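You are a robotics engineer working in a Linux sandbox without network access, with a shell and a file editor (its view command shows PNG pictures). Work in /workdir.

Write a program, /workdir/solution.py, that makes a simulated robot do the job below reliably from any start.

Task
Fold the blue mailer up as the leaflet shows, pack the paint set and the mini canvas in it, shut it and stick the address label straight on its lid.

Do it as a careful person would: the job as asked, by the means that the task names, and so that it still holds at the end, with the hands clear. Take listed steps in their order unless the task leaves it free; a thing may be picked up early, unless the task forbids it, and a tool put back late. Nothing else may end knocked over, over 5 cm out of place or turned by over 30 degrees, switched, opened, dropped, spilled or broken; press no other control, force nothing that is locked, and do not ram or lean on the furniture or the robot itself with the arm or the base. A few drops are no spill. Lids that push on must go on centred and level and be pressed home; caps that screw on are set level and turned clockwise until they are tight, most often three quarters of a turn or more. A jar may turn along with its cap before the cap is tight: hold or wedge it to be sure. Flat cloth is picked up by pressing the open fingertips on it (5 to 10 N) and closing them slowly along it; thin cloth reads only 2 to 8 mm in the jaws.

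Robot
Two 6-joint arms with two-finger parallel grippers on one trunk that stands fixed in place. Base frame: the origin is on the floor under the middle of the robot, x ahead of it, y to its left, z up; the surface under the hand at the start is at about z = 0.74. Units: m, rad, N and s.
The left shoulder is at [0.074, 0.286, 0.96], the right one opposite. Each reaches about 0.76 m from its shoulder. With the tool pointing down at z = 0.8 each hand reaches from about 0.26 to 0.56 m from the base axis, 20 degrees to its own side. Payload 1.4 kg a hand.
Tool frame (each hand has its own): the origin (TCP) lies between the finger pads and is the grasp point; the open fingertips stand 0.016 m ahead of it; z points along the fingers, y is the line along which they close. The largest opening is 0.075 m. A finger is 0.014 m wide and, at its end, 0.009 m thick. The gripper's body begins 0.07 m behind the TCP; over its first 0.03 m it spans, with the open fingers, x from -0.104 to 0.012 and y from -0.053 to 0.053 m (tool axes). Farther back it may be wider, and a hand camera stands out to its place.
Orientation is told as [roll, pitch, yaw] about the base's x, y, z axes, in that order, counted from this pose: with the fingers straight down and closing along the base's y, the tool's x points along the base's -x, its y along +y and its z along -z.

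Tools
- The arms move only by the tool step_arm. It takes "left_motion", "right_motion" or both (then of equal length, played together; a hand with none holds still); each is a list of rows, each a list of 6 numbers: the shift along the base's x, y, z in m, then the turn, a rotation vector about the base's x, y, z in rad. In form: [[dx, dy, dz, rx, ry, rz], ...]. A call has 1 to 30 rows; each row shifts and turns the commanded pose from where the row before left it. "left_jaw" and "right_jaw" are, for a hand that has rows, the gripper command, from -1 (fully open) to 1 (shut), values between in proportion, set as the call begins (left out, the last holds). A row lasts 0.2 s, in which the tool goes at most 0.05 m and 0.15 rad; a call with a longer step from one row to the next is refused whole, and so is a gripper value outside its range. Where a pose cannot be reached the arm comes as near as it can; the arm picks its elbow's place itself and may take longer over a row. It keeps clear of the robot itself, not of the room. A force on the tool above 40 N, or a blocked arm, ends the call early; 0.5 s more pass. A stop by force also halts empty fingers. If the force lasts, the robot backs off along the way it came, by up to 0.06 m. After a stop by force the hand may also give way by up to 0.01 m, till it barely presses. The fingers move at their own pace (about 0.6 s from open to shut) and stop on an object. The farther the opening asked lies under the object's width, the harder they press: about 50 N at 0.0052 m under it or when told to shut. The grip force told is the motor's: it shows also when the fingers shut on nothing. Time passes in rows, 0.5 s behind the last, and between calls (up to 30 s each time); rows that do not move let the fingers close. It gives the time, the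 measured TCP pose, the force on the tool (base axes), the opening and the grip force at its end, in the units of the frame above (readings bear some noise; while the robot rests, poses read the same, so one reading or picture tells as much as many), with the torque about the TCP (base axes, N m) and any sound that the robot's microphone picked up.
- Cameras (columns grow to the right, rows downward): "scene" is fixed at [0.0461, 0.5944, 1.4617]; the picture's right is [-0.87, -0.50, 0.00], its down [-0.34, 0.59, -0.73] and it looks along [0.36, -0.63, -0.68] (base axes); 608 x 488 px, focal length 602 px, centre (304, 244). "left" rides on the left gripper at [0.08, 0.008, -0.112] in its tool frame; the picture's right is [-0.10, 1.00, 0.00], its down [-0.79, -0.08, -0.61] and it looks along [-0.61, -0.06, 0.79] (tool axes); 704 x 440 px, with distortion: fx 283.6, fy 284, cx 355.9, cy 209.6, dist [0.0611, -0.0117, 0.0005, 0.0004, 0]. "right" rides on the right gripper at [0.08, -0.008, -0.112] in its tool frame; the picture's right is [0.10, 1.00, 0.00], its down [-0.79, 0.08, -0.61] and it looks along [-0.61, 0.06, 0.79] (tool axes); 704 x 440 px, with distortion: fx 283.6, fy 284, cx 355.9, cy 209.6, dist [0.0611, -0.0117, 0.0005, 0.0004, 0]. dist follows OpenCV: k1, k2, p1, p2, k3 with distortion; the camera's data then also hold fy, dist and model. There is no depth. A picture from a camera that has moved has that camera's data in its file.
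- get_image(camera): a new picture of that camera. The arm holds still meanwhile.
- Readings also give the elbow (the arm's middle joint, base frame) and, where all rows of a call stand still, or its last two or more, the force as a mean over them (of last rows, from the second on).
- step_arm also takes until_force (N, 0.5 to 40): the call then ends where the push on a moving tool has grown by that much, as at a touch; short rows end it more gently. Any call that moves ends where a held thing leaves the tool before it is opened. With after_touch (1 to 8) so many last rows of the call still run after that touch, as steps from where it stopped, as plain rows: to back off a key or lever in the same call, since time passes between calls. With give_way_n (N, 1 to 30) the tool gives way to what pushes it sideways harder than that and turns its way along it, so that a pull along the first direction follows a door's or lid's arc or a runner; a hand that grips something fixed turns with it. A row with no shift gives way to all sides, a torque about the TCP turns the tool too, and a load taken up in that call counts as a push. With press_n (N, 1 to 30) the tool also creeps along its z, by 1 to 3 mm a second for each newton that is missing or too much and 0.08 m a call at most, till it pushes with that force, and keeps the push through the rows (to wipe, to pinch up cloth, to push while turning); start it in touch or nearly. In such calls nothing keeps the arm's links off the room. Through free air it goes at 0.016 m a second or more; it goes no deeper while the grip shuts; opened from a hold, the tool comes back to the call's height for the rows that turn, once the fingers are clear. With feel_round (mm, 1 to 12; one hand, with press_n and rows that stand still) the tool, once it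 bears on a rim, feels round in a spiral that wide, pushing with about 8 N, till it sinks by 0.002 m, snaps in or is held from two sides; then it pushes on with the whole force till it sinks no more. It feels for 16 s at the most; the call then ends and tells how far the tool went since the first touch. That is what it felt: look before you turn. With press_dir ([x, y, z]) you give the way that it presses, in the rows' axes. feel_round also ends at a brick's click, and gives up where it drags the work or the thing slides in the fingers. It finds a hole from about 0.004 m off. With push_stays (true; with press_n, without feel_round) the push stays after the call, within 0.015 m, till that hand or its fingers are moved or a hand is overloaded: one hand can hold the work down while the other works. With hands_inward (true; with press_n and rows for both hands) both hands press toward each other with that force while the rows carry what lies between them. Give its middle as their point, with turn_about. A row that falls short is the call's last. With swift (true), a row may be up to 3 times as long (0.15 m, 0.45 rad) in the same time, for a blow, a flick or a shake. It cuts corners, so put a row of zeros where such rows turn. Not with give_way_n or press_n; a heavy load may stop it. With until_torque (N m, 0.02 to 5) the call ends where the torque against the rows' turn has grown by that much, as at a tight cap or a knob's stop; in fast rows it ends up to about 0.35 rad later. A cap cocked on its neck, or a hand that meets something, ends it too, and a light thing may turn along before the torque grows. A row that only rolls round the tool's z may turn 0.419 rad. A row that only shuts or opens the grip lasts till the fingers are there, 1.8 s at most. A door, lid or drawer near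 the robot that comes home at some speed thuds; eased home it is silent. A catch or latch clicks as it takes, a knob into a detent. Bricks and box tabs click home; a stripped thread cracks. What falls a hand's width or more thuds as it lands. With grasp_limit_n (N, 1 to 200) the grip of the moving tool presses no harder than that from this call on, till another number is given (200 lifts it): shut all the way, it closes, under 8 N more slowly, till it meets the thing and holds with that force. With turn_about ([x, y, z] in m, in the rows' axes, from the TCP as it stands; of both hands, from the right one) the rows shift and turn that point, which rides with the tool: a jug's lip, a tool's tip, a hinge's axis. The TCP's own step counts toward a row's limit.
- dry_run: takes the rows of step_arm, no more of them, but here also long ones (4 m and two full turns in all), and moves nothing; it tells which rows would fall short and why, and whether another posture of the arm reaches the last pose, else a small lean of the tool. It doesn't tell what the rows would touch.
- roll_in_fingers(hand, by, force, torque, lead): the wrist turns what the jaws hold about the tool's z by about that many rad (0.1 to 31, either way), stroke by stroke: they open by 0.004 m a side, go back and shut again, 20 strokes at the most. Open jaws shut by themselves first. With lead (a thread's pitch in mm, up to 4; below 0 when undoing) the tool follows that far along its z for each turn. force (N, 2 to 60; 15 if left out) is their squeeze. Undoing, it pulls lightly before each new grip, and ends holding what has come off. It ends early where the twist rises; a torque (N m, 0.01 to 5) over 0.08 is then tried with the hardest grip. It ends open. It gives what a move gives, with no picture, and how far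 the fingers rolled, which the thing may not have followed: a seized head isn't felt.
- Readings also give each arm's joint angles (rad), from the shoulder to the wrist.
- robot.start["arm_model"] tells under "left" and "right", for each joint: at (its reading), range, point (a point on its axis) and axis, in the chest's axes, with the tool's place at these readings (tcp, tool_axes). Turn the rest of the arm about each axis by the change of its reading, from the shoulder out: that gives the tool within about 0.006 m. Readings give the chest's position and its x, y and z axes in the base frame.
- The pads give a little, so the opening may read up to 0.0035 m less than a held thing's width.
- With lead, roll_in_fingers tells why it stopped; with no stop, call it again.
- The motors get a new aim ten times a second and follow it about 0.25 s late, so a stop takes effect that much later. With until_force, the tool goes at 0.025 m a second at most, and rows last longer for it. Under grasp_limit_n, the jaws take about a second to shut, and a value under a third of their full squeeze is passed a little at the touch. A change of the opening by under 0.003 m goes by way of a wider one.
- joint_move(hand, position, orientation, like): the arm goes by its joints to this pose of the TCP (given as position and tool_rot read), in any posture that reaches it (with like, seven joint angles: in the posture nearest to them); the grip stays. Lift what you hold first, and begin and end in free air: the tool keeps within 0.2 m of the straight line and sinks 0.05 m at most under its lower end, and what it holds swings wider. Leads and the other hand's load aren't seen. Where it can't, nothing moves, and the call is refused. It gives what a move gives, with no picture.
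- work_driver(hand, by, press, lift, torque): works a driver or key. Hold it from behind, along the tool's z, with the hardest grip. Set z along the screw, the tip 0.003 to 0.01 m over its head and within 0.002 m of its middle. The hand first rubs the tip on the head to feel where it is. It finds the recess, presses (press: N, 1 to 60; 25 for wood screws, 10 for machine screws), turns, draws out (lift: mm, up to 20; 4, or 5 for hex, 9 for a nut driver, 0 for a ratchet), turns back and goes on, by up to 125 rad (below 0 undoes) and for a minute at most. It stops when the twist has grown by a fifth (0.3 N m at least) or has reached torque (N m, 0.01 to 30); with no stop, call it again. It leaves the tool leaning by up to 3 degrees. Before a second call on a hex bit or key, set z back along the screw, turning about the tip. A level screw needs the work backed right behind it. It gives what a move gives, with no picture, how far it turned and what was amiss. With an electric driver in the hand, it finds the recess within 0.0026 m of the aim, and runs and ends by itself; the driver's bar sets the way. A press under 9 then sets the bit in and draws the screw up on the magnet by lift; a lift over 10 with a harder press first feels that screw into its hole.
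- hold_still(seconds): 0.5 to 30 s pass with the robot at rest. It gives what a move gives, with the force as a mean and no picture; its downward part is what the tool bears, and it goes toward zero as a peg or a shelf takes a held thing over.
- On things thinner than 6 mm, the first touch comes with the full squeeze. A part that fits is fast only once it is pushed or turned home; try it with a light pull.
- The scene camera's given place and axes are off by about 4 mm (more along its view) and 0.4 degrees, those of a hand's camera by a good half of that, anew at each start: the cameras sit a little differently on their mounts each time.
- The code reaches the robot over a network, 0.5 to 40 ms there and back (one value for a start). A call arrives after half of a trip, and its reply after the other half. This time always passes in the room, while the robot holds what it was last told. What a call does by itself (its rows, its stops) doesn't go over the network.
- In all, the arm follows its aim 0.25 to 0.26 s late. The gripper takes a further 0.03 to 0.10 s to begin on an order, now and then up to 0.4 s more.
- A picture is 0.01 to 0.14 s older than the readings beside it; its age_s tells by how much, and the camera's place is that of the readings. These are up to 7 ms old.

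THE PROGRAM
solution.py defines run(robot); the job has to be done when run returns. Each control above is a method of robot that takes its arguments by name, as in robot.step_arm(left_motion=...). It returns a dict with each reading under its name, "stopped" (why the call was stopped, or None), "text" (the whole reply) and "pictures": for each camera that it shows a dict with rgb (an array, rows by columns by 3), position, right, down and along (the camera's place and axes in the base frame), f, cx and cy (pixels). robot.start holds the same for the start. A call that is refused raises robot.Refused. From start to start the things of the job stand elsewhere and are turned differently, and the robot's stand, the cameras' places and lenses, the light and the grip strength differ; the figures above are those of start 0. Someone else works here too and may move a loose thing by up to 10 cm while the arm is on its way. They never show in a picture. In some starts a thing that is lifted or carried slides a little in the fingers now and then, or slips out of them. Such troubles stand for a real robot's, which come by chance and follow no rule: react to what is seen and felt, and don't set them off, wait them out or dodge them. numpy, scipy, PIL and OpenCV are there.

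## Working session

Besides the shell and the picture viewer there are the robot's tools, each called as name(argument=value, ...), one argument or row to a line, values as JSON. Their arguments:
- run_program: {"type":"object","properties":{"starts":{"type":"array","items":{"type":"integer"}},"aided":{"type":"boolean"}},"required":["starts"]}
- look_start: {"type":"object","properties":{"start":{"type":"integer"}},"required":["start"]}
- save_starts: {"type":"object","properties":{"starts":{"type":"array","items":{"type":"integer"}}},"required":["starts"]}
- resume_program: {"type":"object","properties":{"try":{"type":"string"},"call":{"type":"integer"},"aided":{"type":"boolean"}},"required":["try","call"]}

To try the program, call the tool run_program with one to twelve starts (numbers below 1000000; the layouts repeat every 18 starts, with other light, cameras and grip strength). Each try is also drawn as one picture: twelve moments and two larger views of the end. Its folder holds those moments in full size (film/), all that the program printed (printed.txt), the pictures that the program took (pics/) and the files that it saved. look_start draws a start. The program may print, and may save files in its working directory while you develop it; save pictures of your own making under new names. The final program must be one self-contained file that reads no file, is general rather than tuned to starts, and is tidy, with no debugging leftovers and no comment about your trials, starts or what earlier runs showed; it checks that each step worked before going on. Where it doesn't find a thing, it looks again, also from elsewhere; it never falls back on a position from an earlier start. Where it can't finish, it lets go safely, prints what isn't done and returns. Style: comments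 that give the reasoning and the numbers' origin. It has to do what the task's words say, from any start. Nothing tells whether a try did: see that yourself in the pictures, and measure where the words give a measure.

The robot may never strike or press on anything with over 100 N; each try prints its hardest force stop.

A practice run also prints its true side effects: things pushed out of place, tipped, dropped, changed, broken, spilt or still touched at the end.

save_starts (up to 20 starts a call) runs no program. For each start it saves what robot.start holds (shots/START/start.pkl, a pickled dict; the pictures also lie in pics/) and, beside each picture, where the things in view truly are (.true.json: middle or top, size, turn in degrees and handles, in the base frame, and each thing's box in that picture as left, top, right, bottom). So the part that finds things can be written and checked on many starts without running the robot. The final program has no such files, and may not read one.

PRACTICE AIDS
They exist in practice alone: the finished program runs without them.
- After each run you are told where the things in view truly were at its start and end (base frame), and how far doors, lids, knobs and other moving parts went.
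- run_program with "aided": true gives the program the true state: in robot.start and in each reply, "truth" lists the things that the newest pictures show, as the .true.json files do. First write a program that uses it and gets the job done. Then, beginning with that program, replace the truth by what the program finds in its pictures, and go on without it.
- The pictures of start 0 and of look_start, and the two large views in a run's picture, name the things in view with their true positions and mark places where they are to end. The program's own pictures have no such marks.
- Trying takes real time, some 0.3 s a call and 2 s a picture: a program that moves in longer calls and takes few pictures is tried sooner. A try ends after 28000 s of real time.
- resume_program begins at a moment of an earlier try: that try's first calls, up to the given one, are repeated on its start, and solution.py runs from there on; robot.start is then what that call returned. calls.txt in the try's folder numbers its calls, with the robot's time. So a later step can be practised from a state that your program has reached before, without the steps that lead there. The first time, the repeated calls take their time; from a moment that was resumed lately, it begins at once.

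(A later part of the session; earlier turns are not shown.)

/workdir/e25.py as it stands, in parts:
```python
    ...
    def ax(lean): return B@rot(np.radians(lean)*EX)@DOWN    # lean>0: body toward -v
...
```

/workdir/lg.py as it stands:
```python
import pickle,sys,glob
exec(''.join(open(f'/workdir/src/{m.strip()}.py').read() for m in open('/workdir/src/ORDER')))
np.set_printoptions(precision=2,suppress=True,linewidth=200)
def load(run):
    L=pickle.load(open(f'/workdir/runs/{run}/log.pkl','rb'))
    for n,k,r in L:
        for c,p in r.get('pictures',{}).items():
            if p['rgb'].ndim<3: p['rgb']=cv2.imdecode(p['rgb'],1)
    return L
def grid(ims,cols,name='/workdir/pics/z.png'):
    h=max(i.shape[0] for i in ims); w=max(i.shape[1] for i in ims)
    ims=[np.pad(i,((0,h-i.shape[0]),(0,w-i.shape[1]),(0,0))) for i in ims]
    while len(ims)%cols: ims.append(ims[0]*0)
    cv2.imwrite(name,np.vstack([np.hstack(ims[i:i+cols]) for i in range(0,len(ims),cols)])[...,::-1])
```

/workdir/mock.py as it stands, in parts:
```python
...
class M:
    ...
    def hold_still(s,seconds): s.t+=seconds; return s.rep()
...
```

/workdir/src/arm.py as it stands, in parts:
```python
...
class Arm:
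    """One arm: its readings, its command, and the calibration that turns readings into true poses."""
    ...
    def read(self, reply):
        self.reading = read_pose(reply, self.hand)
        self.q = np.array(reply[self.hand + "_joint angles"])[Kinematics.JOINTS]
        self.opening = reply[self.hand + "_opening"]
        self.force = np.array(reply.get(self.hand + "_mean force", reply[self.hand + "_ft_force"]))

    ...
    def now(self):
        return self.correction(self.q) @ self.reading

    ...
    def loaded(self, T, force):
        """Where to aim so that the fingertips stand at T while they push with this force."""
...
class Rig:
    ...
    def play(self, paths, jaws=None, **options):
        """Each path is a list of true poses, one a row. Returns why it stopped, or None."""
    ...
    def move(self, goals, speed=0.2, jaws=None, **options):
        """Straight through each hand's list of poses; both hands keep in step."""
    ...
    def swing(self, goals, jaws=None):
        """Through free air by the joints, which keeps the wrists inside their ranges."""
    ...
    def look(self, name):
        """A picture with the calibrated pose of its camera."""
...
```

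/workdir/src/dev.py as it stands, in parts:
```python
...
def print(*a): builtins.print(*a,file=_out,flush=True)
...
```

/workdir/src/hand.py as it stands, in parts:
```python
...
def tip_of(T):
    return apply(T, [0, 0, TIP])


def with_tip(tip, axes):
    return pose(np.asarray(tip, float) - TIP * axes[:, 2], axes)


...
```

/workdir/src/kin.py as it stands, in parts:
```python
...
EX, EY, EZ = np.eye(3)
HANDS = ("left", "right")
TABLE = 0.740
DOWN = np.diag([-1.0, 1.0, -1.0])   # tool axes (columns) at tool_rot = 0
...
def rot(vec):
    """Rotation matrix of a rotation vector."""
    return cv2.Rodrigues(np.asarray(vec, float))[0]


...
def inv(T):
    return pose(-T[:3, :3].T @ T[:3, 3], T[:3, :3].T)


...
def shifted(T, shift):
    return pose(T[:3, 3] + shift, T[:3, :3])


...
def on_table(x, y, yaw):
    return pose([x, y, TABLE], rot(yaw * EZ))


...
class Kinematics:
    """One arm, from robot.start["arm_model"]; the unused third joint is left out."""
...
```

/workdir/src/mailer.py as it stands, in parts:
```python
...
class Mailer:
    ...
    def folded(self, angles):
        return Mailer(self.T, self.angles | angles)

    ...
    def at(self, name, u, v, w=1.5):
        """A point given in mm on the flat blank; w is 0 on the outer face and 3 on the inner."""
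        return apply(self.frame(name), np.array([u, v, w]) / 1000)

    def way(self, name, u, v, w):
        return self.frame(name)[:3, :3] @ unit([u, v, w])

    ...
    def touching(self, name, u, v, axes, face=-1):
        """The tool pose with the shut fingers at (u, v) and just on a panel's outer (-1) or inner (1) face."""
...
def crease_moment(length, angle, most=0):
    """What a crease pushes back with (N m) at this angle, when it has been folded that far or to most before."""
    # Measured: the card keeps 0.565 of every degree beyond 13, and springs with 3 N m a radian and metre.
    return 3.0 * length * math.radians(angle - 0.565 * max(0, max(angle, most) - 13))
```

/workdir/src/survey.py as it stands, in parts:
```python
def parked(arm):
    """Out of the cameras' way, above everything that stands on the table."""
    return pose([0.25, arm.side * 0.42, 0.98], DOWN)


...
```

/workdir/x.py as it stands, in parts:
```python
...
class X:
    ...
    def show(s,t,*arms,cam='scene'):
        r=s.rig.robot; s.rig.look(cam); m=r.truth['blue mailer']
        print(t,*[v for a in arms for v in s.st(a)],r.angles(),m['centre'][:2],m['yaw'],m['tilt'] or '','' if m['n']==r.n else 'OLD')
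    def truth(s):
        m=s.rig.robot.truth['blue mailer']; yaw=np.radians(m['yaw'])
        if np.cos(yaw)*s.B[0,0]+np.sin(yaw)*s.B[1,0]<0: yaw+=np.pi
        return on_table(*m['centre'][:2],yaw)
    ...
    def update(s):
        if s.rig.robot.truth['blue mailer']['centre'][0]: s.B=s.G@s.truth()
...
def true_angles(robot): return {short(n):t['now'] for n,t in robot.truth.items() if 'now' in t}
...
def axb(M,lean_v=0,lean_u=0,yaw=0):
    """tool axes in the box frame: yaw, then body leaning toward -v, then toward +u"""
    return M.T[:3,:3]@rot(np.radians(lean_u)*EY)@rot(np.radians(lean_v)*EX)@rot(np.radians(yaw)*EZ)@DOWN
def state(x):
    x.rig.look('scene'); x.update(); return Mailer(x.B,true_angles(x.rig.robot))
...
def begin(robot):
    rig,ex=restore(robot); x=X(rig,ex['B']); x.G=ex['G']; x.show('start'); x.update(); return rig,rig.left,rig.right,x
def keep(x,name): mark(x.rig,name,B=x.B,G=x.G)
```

resume_program(
  try="027_start10",
  call=61,
  aided=true,
)

```text
start 10: the program ran to its end; ended at 146 s after 67 calls; force stops 0; side effects: post mailer is still touched; picture: runs/036_start10/film.png
truly, at the start (base frame, m): blue mailer middle [0.41, -0.138, 0.742], turned -11.0 degrees; paint set middle [0.496, -0.4, 0.749], turned 36.0 degrees; blue mailer inside top [0.411, -0.134, 0.743], turned -11.0 degrees; mini canvas middle [0.255, -0.41, 0.748], turned 147.0 degrees; address label middle [0.353, 0.245, 0.815], turned -90.0 degrees; blue mailer left back ear middle [0.32, -0.042, 0.742], turned to -0.0 degrees (shut 90.0, open 0.0); blue mailer left front ear middle [0.291, -0.193, 0.742], turned to -0.0 degrees (shut 90.0, open 0.0); blue mailer left lid wing middle [0.343, 0.033, 0.742], turned to -0.0 degrees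 (shut 90.0, open 0.0); blue mailer left wall top middle [0.262, -0.109, 0.742], turned to -0.0 degrees (shut 90.0, open 0.0); blue mailer left inner wall middle [0.23, -0.103, 0.742], turned to -0.0 degrees (shut 90.0, open 0.0); blue mailer left outer wall middle [0.294, -0.116, 0.742], turned to -0.0 degrees (shut 90.0, open 0.0); blue mailer front wall middle [0.395, -0.215, 0.742], turned to -0.0 degrees (shut 90.0, open 0.0); blue mailer back wall middle [0.425, -0.061, 0.742], turned to -0.0 degrees (shut 90.0, open 0.0); blue mailer lid middle [0.44, 0.014, 0.742], turned to -0.0 degrees (shut 90.0, open 0.0); blue mailer tuck flap middle [0.454, 0.086, 0.742], turned to 0.0 degrees (shut 90.0, open 0.0); blue mailer right front ear middle [0.499, -0.234, 0.742], turned to -0.0 degrees (shut 90.0, open 0.0)
truly, at the end (base frame, m): blue mailer middle [0.344, -0.112, 0.741], turned 1.0 degrees; paint set middle [0.496, -0.4, 0.749], turned 36.0 degrees; blue mailer inside top [0.344, -0.108, 0.743], turned 1.0 degrees; mini canvas middle [0.255, -0.41, 0.748], turned 147.0 degrees; address label middle [0.353, 0.245, 0.815], turned -90.0 degrees; blue mailer front wall middle [0.345, -0.176, 0.767], turned to 59.3 degrees (shut 90.0, open 0.0); blue mailer back wall middle [0.343, -0.033, 0.742], turned to 0.3 degrees (shut 90.0, open 0.0); blue mailer left outer wall middle [0.226, -0.113, 0.741], turned to 0.0 degrees (shut 90.0, open 0.0); blue mailer left front ear middle [0.239, -0.177, 0.765], turned to -0.7 degrees (shut 90.0, open 0.0); blue mailer left back ear middle [0.237, -0.036, 0.742], turned to 0.0 degrees (shut 90.0, open 0.0); blue mailer right front ear middle [0.451, -0.174, 0.765], turned to -0.7 degrees (shut 90.0, open 0.0); blue mailer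 right outer wall middle [0.462, -0.11, 0.741], turned to 0.0 degrees (shut 90.0, open 0.0); blue mailer right back ear middle [0.449, -0.033, 0.742], turned to 0.0 degrees (shut 90.0, open 0.0); blue mailer lid middle [0.342, 0.044, 0.742], turned to -0.4 degrees (shut 90.0, open 0.0); blue mailer right wall top middle [0.495, -0.11, 0.742], turned to 0.0 degrees (shut 90.0, open 0.0); blue mailer left lid wing middle [0.244, 0.042, 0.742], turned to 0.1 degrees (shut 90.0, open 0.0)
truly, parts that move: blue mailer left back ear turns from 90 (shut) to 0 (open) degrees: -0 at the start, -0 to -0 on the way, 0 at the end; blue mailer left front ear turns from 90 (shut) to 0 (open) degrees: -0 at the start, -0.7 to -0 on the way, -0.7 at the end; blue mailer left lid wing turns from 90 (shut) to 0 (open) degrees: -0 at the start, -0 to 0.1 on the way, 0.1 at the end; blue mailer left wall top turns from 90 (shut) to 0 (open) degrees: -0 at the start, -0 to -0 on the way, -0 at the end; blue mailer left inner wall turns from 90 (shut) to 0 (open) degrees: -0 at the start, -0 to -0 on the way, -0 at the end; blue mailer left outer wall turns from 90 (shut) to 0 (open) degrees: -0 at the start, -0 to -0 on the way, 0 at the end; blue mailer front wall turns from 90 (shut) to 0 (open) degrees: -0 at the start, -0 to 135.1 on the way, 59.3 at the end; blue mailer back wall turns from 90 (shut) to 0 (open) degrees: -0 at the start, -0 to 6.5 on the way, 0.3 at the end
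```

```bash
cd /workdir; ./o
```

```text
## runs/036_start10
start  [0.41, -0.138] -11.0  
(90, 0, 0)
(90, 0, 0)
None [-180.2  177.2   -0.6] [ 6. -1.  1.] 0.2 [ 82.1 -39.1   1.8] [ 8.  0. -0.] 0.0  [0.348, -0.137] 0.0  
err [ 9.35 -2.77] -0.7
== mark a 69
press [-2.   3.3 -1.8] [-1.  2. 22.] 0.2 [  29.  -111.1    0.8] [ -3. -10.   2.] 0.0  [0.346, -0.136] -1.0  
120 [-2.3  3.  -1.6] [-2.  3. 21.] 0.2 [ 29.  -13.7  53.6] [ 4. -2. -1.] 0.0 fw=124 [0.346, -0.136] -1.0  
(135, 0, None) [27.9  2.7 44.7] [ 1. -1.  4.] 0.0 fw=135 [0.345, -0.129] 0.0  
off fw=55 lfe=-1 rfe=-1 [0.345, -0.122] 0.0  
(140, 0, None) [28.   6.1 36.4] [-3. -1.  1.] 0.0 fw=60 lfe=-1 rfe=-1 [0.344, -0.112] 1.0  
off fw=60 lfe=-1 rfe=-1 [0.344, -0.112] 1.0  
(140, 4, None) [26.8  6.4 36.6] [-1. -1.  1.] 0.0 fw=60 lfe=-1 rfe=-1 [0.344, -0.112] 1.0  
off fw=60 lfe=-1 rfe=-1 [0.344, -0.112] 1.0  
(146, 0, None) [29.5 11.5 26.8] [-4. -1.  2.] 0.0 fw=60 lfe=-1 rfe=-1 [0.344, -0.112] 1.0  
off fw=59 lfe=-1 rfe=-1 [0.344, -0.112] 1.0  
(146, 4, None) [27.3 12.  28.2] [-4. -2.  2.] 0.0 fw=59 lfe=-1 rfe=-1 [0.344, -0.112] 1.0  
off fw=59 lfe=-1 rfe=-1 [0.344, -0.112] 1.0  
up fw=59 lfe=-1 rfe=-1 [0.344, -0.112] 1.0  
== mark b 107
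down [ -1.2 267.8   0.9] [-0.  0.  2.] 0.2 [-20.3  -6.    2.2] [ 2.  1. 18.] 0.0 fw=59 lfe=-1 rfe=-1 [0.344, -0.112] 1.0  
press [ -1.  261.2   0.5] [-3.  4.  2.] 0.2 [-20.4  -5.9   2.2] [ 1.  1. 16.] 0.0 fw=59 lfe=-1 rfe=-1 [0.344, -0.112] 1.0  
5 [ -0.8 260.7  14.7] [ 3. -1. -4.] 0.2 bw=2 fw=59 lfe=-1 l=2 rfe=-1 [0.344, -0.112] 1.0  
12 [ -0.6 257.3  39.4] [-0.  1. -2.] 0.2 bw=6 fw=59 lfe=-1 l=5 rfe=-1 tf=1 [0.344, -0.112] 1.0  
22 [  0.2 243.9  72.8] [ 1.  1. -3.] 0.2 fw=59 lfe=-1 rfe=-1 tf=1 [0.344, -0.112] 1.0  
35 [ -1.  218.9 108.7] [ 4. -2. -1.] 0.2 fw=59 lfe=-1 rfe=-1 tf=1 [0.344, -0.112] 1.0  
50 [ -2.1 179.7 138.2] [ 6. -3. -0.] 0.2 fw=59 lfe=-1 rfe=-1 tf=1 [0.344, -0.112] 1.0  
65 [ -0.7 133.8 155.4] [-3.  2.  0.] 0.2 fw=59 lfe=-1 rfe=-1 [0.344, -0.112] 1.0  
80 [ -0.9  85.7 160.4] [-1.  1.  3.] 0.2 fw=59 lfe=-1 rfe=-1 [0.344, -0.112] 1.0  
== mark c 128
```

```bash
cd /workdir; ./o 022 | cut -c1-150 | grep -v "^  " | sed 's/\[[^]]*\]//g' | head -24; cat > e29.py <<'E'
def main(robot):
    rig,L,R,x=begin(robot)
    M=state(x); B=x.B[:3,:3]; ax=lambda l: axb(M,l)
    H=M.touching('floor',-50,10,ax(-35),1)
    U=55
    rig.swing({L:shifted(H,0.05*EZ),R:with_tip(M.at('front',U,-130,50),ax(0))})
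    rig.move({L:[shifted(H,0.008*EZ),shifted(H,-0.003*EZ),L.loaded(H,-18*EZ)],R:[with_tip(M.at('front',U,-125,10),ax(0)),with_tip(M.at('front',U,-125,-1),ax(0))]},speed=0.08)
    def edge(t,lean,F=7):
        m=M.folded({'front':t}); A=ax(lean)
        T=with_tip(m.at('front',U,-108.2,-0.5)-0.0085*A[:,1]-(0.002*t/30)*EZ,A)
        return R.loaded(T,F*m.way('front',0,1,0)+crease_moment(0.17,t)/0.059*m.way('front',0,0,1))
    def face(t,r=48,load=1,extra=0):
        m=M.folded({'front':t}); lean=np.interp(t,[110,150],[35,20])
        return R.loaded(m.touching('front',U,-49-r,ax(lean)),load*(crease_moment(0.17,t)+extra)/r*1000*(m.way('front',0,0,1)+0.4*(t>110)*m.way('front',0,1,0)))
    fw=lambda: (rig.look('scene'),true_angles(robot)['front'],true_angles(robot)['front ear',1])[1:]
    rig.move({R:[edge(0,0)]*2},speed=0.03)
    rig.move({R:[edge(t,l) for t,l in ((10,0),(20,0),(30,10),(45,25))]+[face(65)]},speed=0.06)
    rest=25
    for t,w,e in ((90,0,0),(90,0,0),(90,10,0),(110,0,0),(125,0,0),(125,0,0),(125,10,0),(135,0,0),(135,10,0),(142,0,0.3),(142,10,0.3),(148,0,0.6),(148,10,0.6)):
        s=rig.move({R:[face(a) for a in np.arange(rest+10,t-5,15)]+[face(t,extra=e)]},speed=0.1); a=fw()
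        if w: robot.hold_still(seconds=w)
        b=fw(); f=R.force@B
        rig.move({R:[face(a,load=0.5) for a in np.arange(t-15,rest+15,-15)]+[face(max(35,rest-5),load=0)]},speed=0.1); c=fw(); rest=c[0]
        print(t,w,s,a,b,'rest',c,f.round(),robot.truth['blue mailer']['centre'])
    rig.move({a:shifted(a.aim,0.08*EZ) for a in (L,R)}); x.show('up'); robot.hold_still(seconds=30); print(fw()); x.update(); keep(x,'b')
E
./b e29 036_start10 a
```

```text
## runs/022_start7
start    75.1 fw=10 low=1  -112.0 0 
(60, 0)    0.0    0.0 fw=12  -1
resume 036_start10 69
```

resume_program(
  try="036_start10",
  call=69,
  aided=true,
)

```text
start 10: the program ran to its end; ended at 238 s after 80 calls; force stops 0; side effects: none; picture: runs/037_start10/film.png
truly, at the start (base frame, m): blue mailer middle [0.41, -0.138, 0.742], turned -11.0 degrees; paint set middle [0.496, -0.4, 0.749], turned 36.0 degrees; blue mailer inside top [0.411, -0.134, 0.743], turned -11.0 degrees; mini canvas middle [0.255, -0.41, 0.748], turned 147.0 degrees; address label middle [0.353, 0.245, 0.815], turned -90.0 degrees; blue mailer left back ear middle [0.32, -0.042, 0.742], turned to -0.0 degrees (shut 90.0, open 0.0); blue mailer left front ear middle [0.291, -0.193, 0.742], turned to -0.0 degrees (shut 90.0, open 0.0); blue mailer left lid wing middle [0.343, 0.033, 0.742], turned to -0.0 degrees (shut 90.0, open 0.0); blue mailer left wall top middle [0.262, -0.109, 0.742], turned to -0.0 degrees (shut 90.0, open 0.0); blue mailer left inner wall middle [0.23, -0.103, 0.742], turned to -0.0 degrees (shut 90.0, open 0.0); blue mailer left outer wall middle [0.294, -0.116, 0.742], turned to -0.0 degrees (shut 90.0, open 0.0); blue mailer front wall middle [0.395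, -0.215, 0.742], turned to -0.0 degrees (shut 90.0, open 0.0); blue mailer back wall middle [0.425, -0.061, 0.742], turned to -0.0 degrees (shut 90.0, open 0.0); blue mailer lid middle [0.44, 0.014, 0.742], turned to -0.0 degrees (shut 90.0, open 0.0); blue mailer tuck flap middle [0.454, 0.086, 0.742], turned to 0.0 degrees (shut 90.0, open 0.0); blue mailer right front ear middle [0.499, -0.234, 0.742], turned to -0.0 degrees (shut 90.0, open 0.0)
truly, at the end (base frame, m): blue mailer middle [0.345, -0.127, 0.742], turned 2.0 degrees; paint set middle [0.496, -0.4, 0.749], turned 36.0 degrees; blue mailer inside top [0.345, -0.123, 0.743], turned 2.0 degrees; address label middle [0.353, 0.245, 0.815], turned -90.0 degrees; blue mailer back wall middle [0.343, -0.048, 0.742], turned to 0.1 degrees (shut 90.0, open 0.0); blue mailer left back ear middle [0.237, -0.053, 0.742], turned to 0.1 degrees (shut 90.0, open 0.0); blue mailer left outer wall middle [0.227, -0.13, 0.742], turned to 0.1 degrees (shut 90.0, open 0.0); blue mailer front wall middle [0.346, -0.173, 0.771], turned to 94.5 degrees (shut 90.0, open 0.0); blue mailer right front ear middle [0.449, -0.183, 0.77], turned to -36.0 degrees (shut 90.0, open 0.0); blue mailer left wall top middle [0.194, -0.131, 0.742], turned to -0.0 degrees (shut 90.0, open 0.0); blue mailer left lid wing middle [0.243, 0.026, 0.742], turned to 0.0 degrees (shut 90.0, open 0.0); blue mailer left front ear middle [0.245, -0.19, 0.771], turned to -39.1 degrees (shut 90.0, open 0.0); blue mailer lid middle [0.341, 0.029, 0.742], turned to -0.1 degrees (shut 90.0, open 0.0); blue mailer left inner wall middle [0.162, -0.132, 0.742], turned to -0.0 degrees (shut 90.0, open 0.0); blue mailer right back ear middle [0.449,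 -0.047, 0.742], turned to 0.0 degrees (shut 90.0, open 0.0); blue mailer right outer wall middle [0.463, -0.124, 0.742], turned to 0.1 degrees (shut 90.0, open 0.0)
truly, parts that move: blue mailer left back ear turns from 90 (shut) to 0 (open) degrees: -0 at the start, -0 to 0.1 on the way, 0.1 at the end; blue mailer left front ear turns from 90 (shut) to 0 (open) degrees: -0 at the start, -69.6 to -0 on the way, -39.1 at the end; blue mailer left lid wing turns from 90 (shut) to 0 (open) degrees: -0 at the start, -0 to -0 on the way, 0 at the end; blue mailer left wall top turns from 90 (shut) to 0 (open) degrees: -0 at the start, -0 to -0 on the way, -0 at the end; blue mailer left inner wall turns from 90 (shut) to 0 (open) degrees: -0 at the start, -0 to -0 on the way, -0 at the end; blue mailer left outer wall turns from 90 (shut) to 0 (open) degrees: -0 at the start, -0 to 0.1 on the way, 0.1 at the end; blue mailer front wall turns from 90 (shut) to 0 (open) degrees: -0 at the start, -0 to 158.2 on the way, 94.5 at the end; blue mailer back wall turns from 90 (shut) to 0 (open) degrees: -0 at the start, -0 to 0.1 on the way, 0.1 at the end
```

```bash
cd /workdir; ./o
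```

```text
## runs/037_start10
start  [0.345, -0.136] -1.0  
90 0 None (96.2, 0.1) (96.2, 0.1) rest (47.5, 0.1) [ 3. -5. -2.] [0.346, -0.133, 0.741]
90 0 None (97.7, 0.1) (97.7, 0.1) rest (50.1, 0.1) [ 4. -5. -5.] [0.346, -0.133, 0.741]
90 10 None (98.9, 0.1) (98.5, 0.1) rest (30.2, 0.1) [ 5. -3. -3.] [0.346, -0.133, 0.741]
110 0 None (114.0, 0.1) (114.0, 0.1) rest (13.8, 0.1) [-0. -4.  2.] [0.346, -0.133, 0.741]
125 0 None (129.4, 0.1) (129.4, 0.1) rest (12.1, 0.1) [5. 1. 5.] [0.346, -0.133, 0.741]
125 0 None (128.6, 0.1) (128.6, 0.1) rest (12.9, 0.1) [-4. -1.  7.] [0.346, -0.133, 0.741]
125 10 None (126.5, 0.1) (127.1, 0.1) rest (14.7, 0.1) [-2.  2.  8.] [0.346, -0.133, 0.741]
135 0 None (136.6, -3.4) (136.6, -3.6) rest (55.4, -1.1) [-3. -0.  8.] [0.346, -0.133, 0.741]
135 10 None (137.3, -4.6) (137.7, -6.1) rest (81.7, -0.9) [-0. -1.  7.] [0.347, -0.133, 0.741]
142 0 None (142.1, -13.6) (142.6, -14.9) rest (82.9, -3.7) [ 0. -3. 14.] [0.347, -0.133, 0.741]
142 10 None (143.0, -16.1) (145.3, -24.9) rest (86.7, -10.8) [-0. -4. 14.] [0.347, -0.133, 0.741]
148 0 None (149.8, -35.0) (150.6, -38.5) rest (88.2, -24.4) [ 1. -2. 24.] [0.347, -0.133, 0.741]
148 10 None (152.6, -46.6) (158.2, -64.6) rest (94.8, -36.0) [ 2. -3. 22.] [0.347, -0.133, 0.741]
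up fw=94 lfe=-39 rfe=-36 [0.345, -0.127] 2.0  
(94.5, -36.0)
== mark b 149
```

```bash
cd /workdir; cat > rv.py <<'E'
from lg import *
def review(run,markrun,markname):
    m=pickle.load(open(f'runs/{markrun}/marks.pkl','rb'))[markname]; st=pickle.load(open(f'runs/027_start10/log.pkl','rb'))[0][2]
    arms={}
    for h in HANDS:
        a=Arm.__new__(Arm); a.__dict__.update(m['arms'][h]); a.kin=Kinematics(st,h); arms[h]=a
    for n,k,r in load(run):
        if 'left_position' in r:
            for a in arms.values(): a.read(r)
        yield n,k,r,arms,m['extra']
if __name__=='__main__':
  for n,k,r,A,ex in review('037_start10','036_start10','a'):
    t={x['name']:x for x in r.get('truth',[])}
    if n=='get_image' and 'blue mailer front wall' in t and r['n']<115:
        c=t['blue mailer']; B=ex['G']@on_table(*c['centre'][:2],np.radians(c['yaw'])); p=tip_of(inv(B)@A['right'].now())*1000
        print(r['n'],t['blue mailer front wall']['now'],t['blue mailer front wall']['centre'],p.round(),np.hypot(p[1]+49,p[2]-1.5).round(),np.degrees(np.arctan2(p[2]-1.5,-49-p[1])).round(),(A['right'].force@B[:3,:3]).round())
E
python3 rv.py
```

```text
70 0.0 [0.344, -0.214, 0.742] [138. -63.  48.] 48.0 74.0 [-0.  0. -3.]
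71 0.0 [0.344, -0.214, 0.742] [138. -63.  48.] 48.0 74.0 [-0.  0. -3.]
77 96.2 [0.348, -0.179, 0.771] [ 52. -49.  55.] 53.0 90.0 [ 3. -5. -2.]
78 96.2 [0.348, -0.179, 0.771] [ 52. -49.  55.] 53.0 90.0 [ 3. -5. -2.]
80 47.5 [0.348, -0.202, 0.763] [  48. -104.   15.] 57.0 14.0 [-2.  2.  2.]
82 97.7 [0.348, -0.178, 0.77] [ 52. -48.  55.] 53.0 91.0 [ 4. -5. -5.]
83 97.7 [0.348, -0.178, 0.77] [ 52. -48.  55.] 53.0 91.0 [ 4. -5. -5.]
85 50.1 [0.348, -0.201, 0.764] [ 51. -99.  24.] 55.0 24.0 [-4.  2.  1.]
87 98.9 [0.348, -0.177, 0.77] [ 52. -45.  57.] 56.0 94.0 [ 5. -4. -3.]
89 98.5 [0.348, -0.178, 0.77] [ 52. -44.  59.] 57.0 95.0 [ 3. -3. -2.]
91 30.2 [0.349, -0.207, 0.756] [  52. -102.   28.] 60.0 27.0 [ 0. -5.  6.]
93 114.0 [0.348, -0.17, 0.768] [ 51. -26.  57.] 60.0 113.0 [-1. -3.  2.]
94 114.0 [0.348, -0.17, 0.768] [ 51. -26.  57.] 60.0 113.0 [-1. -3.  2.]
96 13.8 [0.349, -0.21, 0.748] [  50. -107.   15.] 60.0 13.0 [-0. -3.  4.]
98 129.4 [0.347, -0.163, 0.764] [ 51. -13.  48.] 59.0 128.0 [5. 0. 5.]
99 129.4 [0.347, -0.163, 0.764] [ 51. -13.  48.] 59.0 128.0 [5. 0. 5.]
101 12.1 [0.349, -0.21, 0.748] [  50. -108.   15.] 60.0 13.0 [ 2. -4.  2.]
103 128.6 [0.347, -0.164, 0.764] [ 50. -13.  48.] 59.0 128.0 [-4. -0.  7.]
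104 128.6 [0.347, -0.164, 0.764] [ 50. -13.  48.] 59.0 128.0 [-4. -0.  7.]
106 12.9 [0.349, -0.21, 0.748] [  49. -108.   15.] 60.0 13.0 [-4. -1.  4.]
108 126.5 [0.348, -0.164, 0.765] [ 50. -15.  49.] 59.0 125.0 [-2.  2.  8.]
110 127.1 [0.348, -0.164, 0.765] [ 50. -15.  49.] 59.0 126.0 [-1.  1.  7.]
112 14.7 [0.349, -0.21, 0.749] [  50. -108.   16.] 60.0 14.0 [-1. -3.  4.]
114 136.6 [0.347, -0.161, 0.762] [ 49. -13.  38.] 52.0 134.0 [-3.  0.  8.]
```

View /workdir/runs/037_start10/film.png

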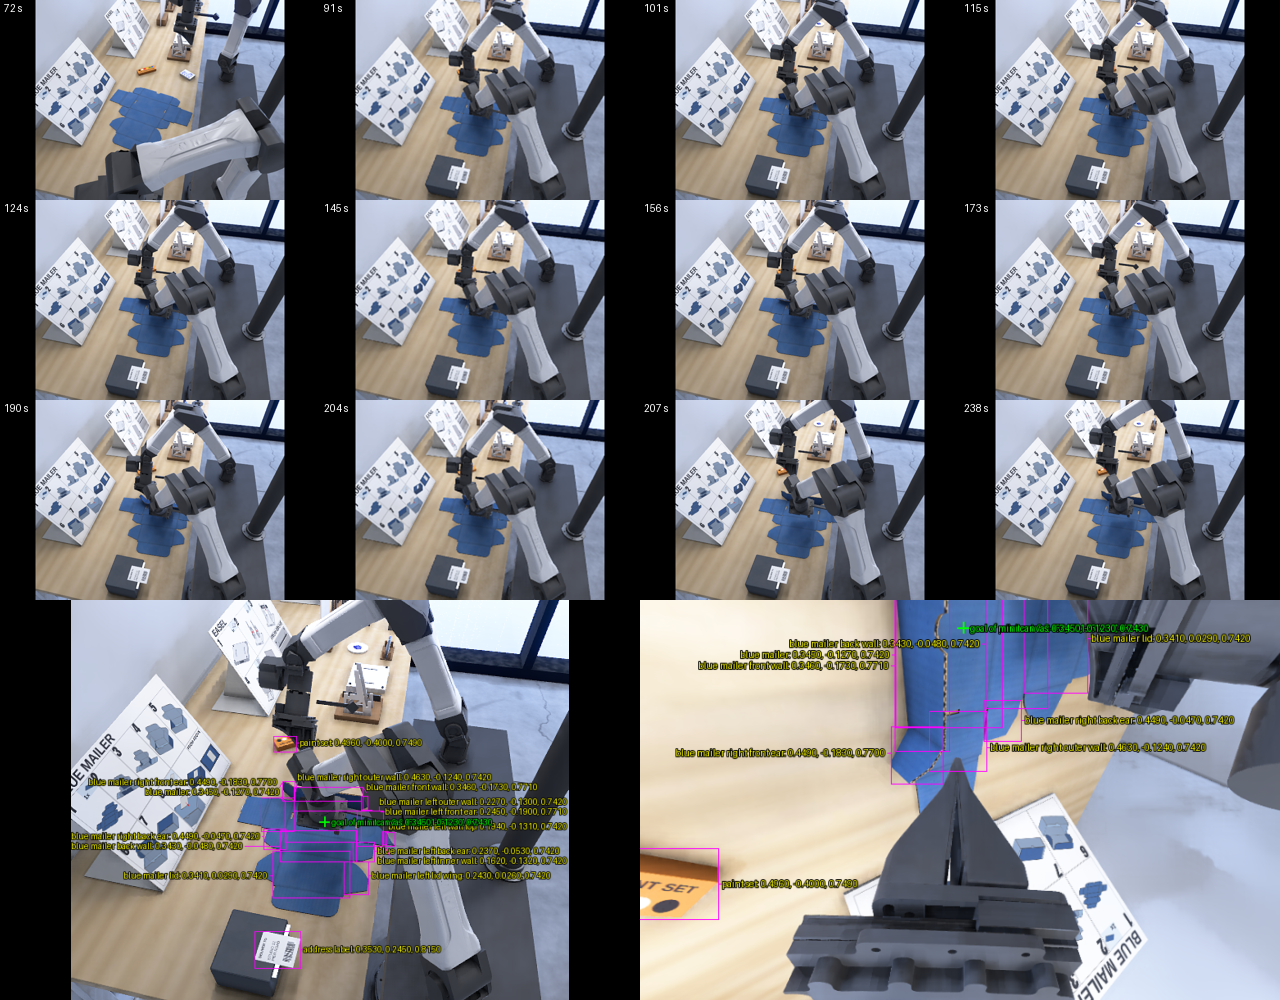

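```bash
cd /workdir; cat > e30.py <<'E'
def main(robot):
    rig,L,R,x=begin(robot)
    P=np.array([0.36,-0.325,TABLE])
    def probe(A,w=0):
        rig.swing({R:with_tip(P+0.05*EZ,A)},jaws={R:w}); base=0.012+w/2*abs(A[2,1]); rig.move({R:with_tip(P+base*EZ,A)},speed=0.05)
        o=[]
        for dz in np.arange(2,22,2):
            rig.play({R:[with_tip(P+(base-dz/1000)*EZ,A)]*3}); T=R.now()
            o.append(((tip_of(T)[2]-TABLE-w/2*abs(T[2,1]))*1000,R.force[2]))
            if R.force[2]>14: break
        o=np.array(o); print('  z',o[:,0].round(1),'\n  f',o[:,1].round(0))
        rig.move({R:with_tip(P+0.05*EZ,A)})
    for lx,ly,w in ((0,0,0),(20,0,0),(35,0,0),(48,0,0),(-25,0,0),(0,-20,0),(0,-35,0),(0,20,0),(0,33,0),(10,0,0.04),(35,0,0.04)):
        print(lx,ly,w); 
        try: probe(rot(np.radians(lx)*EX)@rot(np.radians(ly)*EY)@DOWN,w)
        except Trouble as e: print(e)
E
./b e30 036_start10 a
```

```text
resume 036_start10 69
```

resume_program(
  try="036_start10",
  call=69,
  aided=true,
)

```text
start 10: the program ran to its end; ended at 232 s after 124 calls; force stops 0; side effects: none; picture: runs/038_start10/film.png
truly, at the start (base frame, m): blue mailer middle [0.41, -0.138, 0.742], turned -11.0 degrees; paint set middle [0.496, -0.4, 0.749], turned 36.0 degrees; blue mailer inside top [0.411, -0.134, 0.743], turned -11.0 degrees; mini canvas middle [0.255, -0.41, 0.748], turned 147.0 degrees; address label middle [0.353, 0.245, 0.815], turned -90.0 degrees; blue mailer left back ear middle [0.32, -0.042, 0.742], turned to -0.0 degrees (shut 90.0, open 0.0); blue mailer left front ear middle [0.291, -0.193, 0.742], turned to -0.0 degrees (shut 90.0, open 0.0); blue mailer left lid wing middle [0.343, 0.033, 0.742], turned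 to -0.0 degrees (shut 90.0, open 0.0); blue mailer left wall top middle [0.262, -0.109, 0.742], turned to -0.0 degrees (shut 90.0, open 0.0); blue mailer left inner wall middle [0.23, -0.103, 0.742], turned to -0.0 degrees (shut 90.0, open 0.0); blue mailer left outer wall middle [0.294, -0.116, 0.742], turned to -0.0 degrees (shut 90.0, open 0.0); blue mailer front wall middle [0.395, -0.215, 0.742], turned to -0.0 degrees (shut 90.0, open 0.0); blue mailer back wall middle [0.425, -0.061, 0.742], turned to -0.0 degrees (shut 90.0, open 0.0); blue mailer lid middle [0.44, 0.014, 0.742], turned to -0.0 degrees (shut 90.0, open 0.0); blue mailer tuck flap middle [0.454, 0.086, 0.742], turned to 0.0 degrees (shut 90.0, open 0.0); blue mailer right front ear middle [0.499, -0.234, 0.742], turned to -0.0 degrees (shut 90.0, open 0.0)
truly, at the end (base frame, m): blue mailer middle [0.345, -0.136, 0.742], turned -1.0 degrees; paint set middle [0.496, -0.4, 0.749], turned 36.0 degrees; blue mailer inside top [0.345, -0.132, 0.743], turned -1.0 degrees; mini canvas middle [0.255, -0.41, 0.748], turned 147.0 degrees; address label middle [0.353, 0.245, 0.815], turned -90.0 degrees; blue mailer left lid wing middle [0.248, 0.02, 0.742], turned to 0.0 degrees (shut 90.0, open 0.0); blue mailer tuck flap middle [0.347, 0.093, 0.742], turned to 0.0 degrees (shut 90.0, open 0.0); blue mailer lid middle [0.346, 0.02, 0.742], turned to -0.0 degrees (shut 90.0, open 0.0); blue mailer front wall middle [0.344, -0.214, 0.742], turned to 0.0 degrees (shut 90.0, open 0.0); blue mailer left back ear middle [0.239, -0.058, 0.742], turned to 0.0 degrees (shut 90.0, open 0.0); blue mailer right front ear middle [0.45, -0.214, 0.742], turned to 0.0 degrees (shut 90.0, open 0.0); blue mailer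 back wall middle [0.346, -0.057, 0.742], turned to 0.0 degrees (shut 90.0, open 0.0); blue mailer left front ear middle [0.238, -0.212, 0.742], turned to 0.0 degrees (shut 90.0, open 0.0); blue mailer right lid wing middle [0.445, 0.019, 0.742], turned to 0.0 degrees (shut 90.0, open 0.0); easel cheek middle [0.331, -0.558, 0.827], turned -90.0 degrees; label feeder middle [0.401, 0.245, 0.777], turned -90.0 degrees
truly, parts that move: blue mailer left back ear turns from 90 (shut) to 0 (open) degrees: -0 at the start, -0 to -0 on the way, 0 at the end; blue mailer left front ear turns from 90 (shut) to 0 (open) degrees: -0 at the start, -0 to -0 on the way, 0 at the end; blue mailer left lid wing turns from 90 (shut) to 0 (open) degrees: -0 at the start, -0 to -0 on the way, 0 at the end; blue mailer left wall top turns from 90 (shut) to 0 (open) degrees: -0 at the start, -0 to -0 on the way, -0 at the end; blue mailer left inner wall turns from 90 (shut) to 0 (open) degrees: -0 at the start, -0 to -0 on the way, -0 at the end; blue mailer left outer wall turns from 90 (shut) to 0 (open) degrees: -0 at the start, -0 to -0 on the way, -0 at the end; blue mailer front wall turns from 90 (shut) to 0 (open) degrees: -0 at the start, -0 to -0 on the way, 0 at the end; blue mailer back wall turns from 90 (shut) to 0 (open) degrees: -0 at the start, -0 to -0 on the way, 0 at the end
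```

```bash
cd /workdir; ./o
```

```text
## runs/038_start10
start  [0.345, -0.136] -1.0  
0 0 0
  z [10.5  8.5  7.1  4.7  3.2  1.3  0.8  0.2  0.1] 
  f [ 2.  2.  2.  2.  2.  2.  8. 13. 16.]
20 0 0
  z [10.5  8.8  6.5  4.4  3.7  3.2  2.9  2.6] 
  f [ 2.  2.  2.  2.  4.  9. 11. 16.]
35 0 0
  z [10.6  8.4  6.4  5.3  5.2  4.8  4.4  4. ] 
  f [ 2.  2.  2.  4.  6. 10. 14. 15.]
48 0 0
  z [11.3  9.2  7.7  6.2  6.2  6.   5.8  5.6  5.3  5. ] 
  f [ 2.  2.  2.  3.  5.  7.  9. 10. 12. 14.]
-25 0 0
  z [11.8  9.7  7.5  5.5  4.2  3.7  3.4  3. ] 
  f [ 2.  2.  2.  2.  3.  8. 12. 16.]
0 -20 0
  z [11.1  9.1  6.7  5.2  3.5  2.5  2. ] 
  f [ 2.  2.  2.  2.  2. 12. 21.]
0 -35 0
  z [10.2  8.   5.6  3.3  2.8] 
  f [ 3.  3.  3.  4. 21.]
0 20 0
  z [11.4  9.7  7.5  5.5  3.7  3.4  3.2  3.1  2.7  2.4] 
  f [ 2.  2.  2.  2.  2.  5.  8.  9. 14. 16.]
0 33 0
  z [12.2 10.   8.5  8.   7.8  7.5  7.5  7.4  7.3] 
  f [ 2.  2.  2.  5.  8. 10. 11. 13. 14.]
10 0 0.04
  z [11.   8.8  6.9  4.7  2.8  2.4  2.   1.5] 
  f [ 2.  2.  2.  2.  2.  5.  9. 15.]
35 0 0.04
  z [11.   9.   6.7  5.9  5.6  5.5  5.1  4.6] 
  f [ 2.  2.  1.  5.  8.  9. 13. 15.]
```

```bash
cd /workdir; cat > e30.py <<'E'
def main(robot):
    rig,L,R,x=begin(robot)
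    def probe(a,P,A,w=0):
        rig.swing({a:with_tip(P+0.05*EZ,A)},jaws={a:w}); base=0.014; rig.move({a:with_tip(P+base*EZ,A)},speed=0.05)
        o=[]
        for dz in np.arange(3,34,3):
            rig.play({a:[with_tip(P+(base-dz/1000)*EZ,A)]*3}); T=a.now()
            o.append(((tip_of(T)[2]-TABLE)*1000,a.force[2]))
            if a.force[2]>22: break
        o=np.array(o); print('  z',o[:,0].round(1),'\n  f',o[:,1].round(0))
        rig.move({a:with_tip(P+0.05*EZ,A)})
    rig.swing({R:parked(R)})
    for a,xy,lx in ((L,(0.345,-0.136),0),(L,(0.345,-0.136),-35),(L,(0.46,-0.10),-35),(L,(0.50,-0.05),-35),(L,(0.345,0.02),-35),(R,(0.345,-0.136),0),(R,(0.345,-0.136),35),(R,(0.50,-0.05),35)):
        if a is R and lx==0: rig.swing({L:parked(L)})
        print(a.hand,xy,lx); 
        try: probe(a,np.array([*xy,TABLE]),rot(np.radians(lx)*EX)@DOWN)
        except Trouble as e: print(e)
    for a in (L,R): f=a.fix; print('dq',np.degrees(f[:6]),'sag',np.degrees(f[6:12]),'base',f[12:15]*1000,np.degrees(f[15:17]),'cam',f[17:20]*1000,np.degrees(f[20:]))
E
./b e30 036_start10 a
```

```text
resume 036_start10 69
```

resume_program(
  try="036_start10",
  call=69,
  aided=true,
)

```text
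start 10: the program ran to its end; ended at 204 s after 97 calls; force stops 0; side effects: none; picture: runs/039_start10/film.png
truly, at the start (base frame, m): blue mailer middle [0.41, -0.138, 0.742], turned -11.0 degrees; paint set middle [0.496, -0.4, 0.749], turned 36.0 degrees; blue mailer inside top [0.411, -0.134, 0.743], turned -11.0 degrees; mini canvas middle [0.255, -0.41, 0.748], turned 147.0 degrees; address label middle [0.353, 0.245, 0.815], turned -90.0 degrees; blue mailer left back ear middle [0.32, -0.042, 0.742], turned to -0.0 degrees (shut 90.0, open 0.0); blue mailer left front ear middle [0.291, -0.193, 0.742], turned to -0.0 degrees (shut 90.0, open 0.0); blue mailer left lid wing middle [0.343, 0.033, 0.742], turned to -0.0 degrees (shut 90.0, open 0.0); blue mailer left wall top middle [0.262, -0.109, 0.742], turned to -0.0 degrees (shut 90.0, open 0.0); blue mailer left inner wall middle [0.23, -0.103, 0.742], turned to -0.0 degrees (shut 90.0, open 0.0); blue mailer left outer wall middle [0.294, -0.116, 0.742], turned to -0.0 degrees (shut 90.0, open 0.0); blue mailer front wall middle [0.395, -0.215, 0.742], turned to -0.0 degrees (shut 90.0, open 0.0); blue mailer back wall middle [0.425, -0.061, 0.742], turned to -0.0 degrees (shut 90.0, open 0.0); blue mailer lid middle [0.44, 0.014, 0.742], turned to -0.0 degrees (shut 90.0, open 0.0); blue mailer tuck flap middle [0.454, 0.086, 0.742], turned to 0.0 degrees (shut 90.0, open 0.0); blue mailer right front ear middle [0.499, -0.234, 0.742], turned to -0.0 degrees (shut 90.0, open 0.0)
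truly, at the end (base frame, m): blue mailer middle [0.343, -0.15, 0.742], turned -2.0 degrees; paint set middle [0.496, -0.4, 0.749], turned 36.0 degrees; blue mailer inside top [0.343, -0.146, 0.743], turned -2.0 degrees; mini canvas middle [0.255, -0.41, 0.748], turned 147.0 degrees; blue mailer right back ear middle [0.451, -0.076, 0.742], turned to 1.2 degrees (shut 90.0, open 0.0); blue mailer right lid wing middle [0.446, 0.002, 0.742], turned to 0.1 degrees (shut 90.0, open 0.0); blue mailer right wall top middle [0.493, -0.155, 0.742], turned to 0.1 degrees (shut 90.0, open 0.0); blue mailer right inner wall middle [0.525, -0.156, 0.742], turned to 0.0 degrees (shut 90.0, open 0.0); blue mailer right outer wall middle [0.46, -0.154, 0.742], turned to 0.2 degrees (shut 90.0, open 0.0); blue mailer back wall middle [0.345, -0.071, 0.742], turned to 0.0 degrees (shut 90.0, open 0.0); blue mailer lid middle [0.348, 0.006, 0.742], turned to -0.1 degrees (shut 90.0, open 0.0); blue mailer right front ear middle [0.446, -0.23, 0.742], turned to 0.2 degrees (shut 90.0, open 0.0); blue mailer tuck flap middle [0.35, 0.079, 0.742], turned to 0.2 degrees (shut 90.0, open 0.0); leaflet middle [0.739, -0.065, 0.873], turned -90.0 degrees; blue mailer front wall middle [0.34, -0.228, 0.742], turned to 0.2 degrees (shut 90.0, open 0.0); blue mailer left lid wing middle [0.25, 0.009, 0.742], turned to 0.3 degrees (shut 90.0, open 0.0)
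truly, parts that move: blue mailer left back ear turns from 90 (shut) to 0 (open) degrees: -0 at the start, -0 to 0.1 on the way, 0.1 at the end; blue mailer left front ear turns from 90 (shut) to 0 (open) degrees: -0 at the start, -0 to -0 on the way, 0 at the end; blue mailer left lid wing turns from 90 (shut) to 0 (open) degrees: -0 at the start, -0 to 0.3 on the way, 0.3 at the end; blue mailer left wall top turns from 90 (shut) to 0 (open) degrees: -0 at the start, -0 to -0 on the way, -0 at the end; blue mailer left inner wall turns from 90 (shut) to 0 (open) degrees: -0 at the start, -0 to -0 on the way, -0 at the end; blue mailer left outer wall turns from 90 (shut) to 0 (open) degrees: -0 at the start, -0 to 0.4 on the way, 0.2 at the end; blue mailer front wall turns from 90 (shut) to 0 (open) degrees: -0 at the start, -0 to 0.2 on the way, 0.2 at the end; blue mailer back wall turns from 90 (shut) to 0 (open) degrees: -0 at the start, -0.1 to 0.1 on the way, 0 at the end
```

```bash
cd /workdir; ./o
```

```text
## runs/039_start10
start  [0.345, -0.136] -1.0  
left (0.345, -0.136) 0
the left hand can't reach [ 0.34 -0.14  0.8 ]
left (0.345, -0.136) -35
  z [11.1  9.   6.   5.2  4.5  3.9  3.3  2.6  2.2  1.7  0.8] 
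  f [ 2.  2.  3.  6.  8.  9. 11. 13. 14. 15. 18.]
left (0.46, -0.1) -35
  z [11.7  8.4  6.5  5.8  5.2  4.5  4.1  3.1  1.4  1.   0.2] 
  f [ 2.  2.  4.  5.  6.  9.  9. 10. 12. 14. 16.]
left (0.5, -0.05) -35
  z [10.   7.9  4.9  4.   3.7  2.8  2.1  1.7  1.   0.7  0. ] 
  f [ 1.  1.  2.  3.  6.  8. 12. 13. 16. 16. 19.]
left (0.345, 0.02) -35
  z [12.7  8.7  6.7  5.   4.2  3.2  2.9  2.3  1.8  1.   0.2] 
  f [ 3.  2.  3.  7. 10. 12. 14. 16. 18. 20. 22.]
right (0.345, -0.136) 0
  z [13.1  9.2  6.3  3.5  2.9  2.4  1.7  0.8] 
  f [ 2.  2.  2.  2.  7. 14. 21. 26.]
right (0.345, -0.136) 35
  z [11.3  7.8  6.7  5.9  5.2  4.2  3.9  3.4  3.   2.4] 
  f [ 2.  2.  6.  9. 11. 14. 16. 18. 20. 23.]
right (0.5, -0.05) 35
  z [14.  10.4  7.5  4.7  4.4  3.9  3.4  2.8  2.4  1.6  1.2] 
  f [ 2.  2.  2.  3.  5.  7. 10. 13. 15. 18. 20.]
dq [ 0.47 -0.22  0.66  2.11  1.52 -1.29] sag [ 0.    0.05 -0.13  0.67  0.34  0.45] base [10.35 -0.   -7.76] [ 0.17 -1.03] cam [ 0.64 -1.25 -0.75] [-0.22 -0.04 -0.03]
dq [ 0.04 -0.38  0.3  -2.22 -0.95  0.06] sag [ 0.    0.06 -0.04  0.57  0.54  0.56] base [-5.44  1.65 -3.44] [-0.21 -0.9 ] cam [1.09 0.82 1.46] [0.1  0.49 0.28]
```

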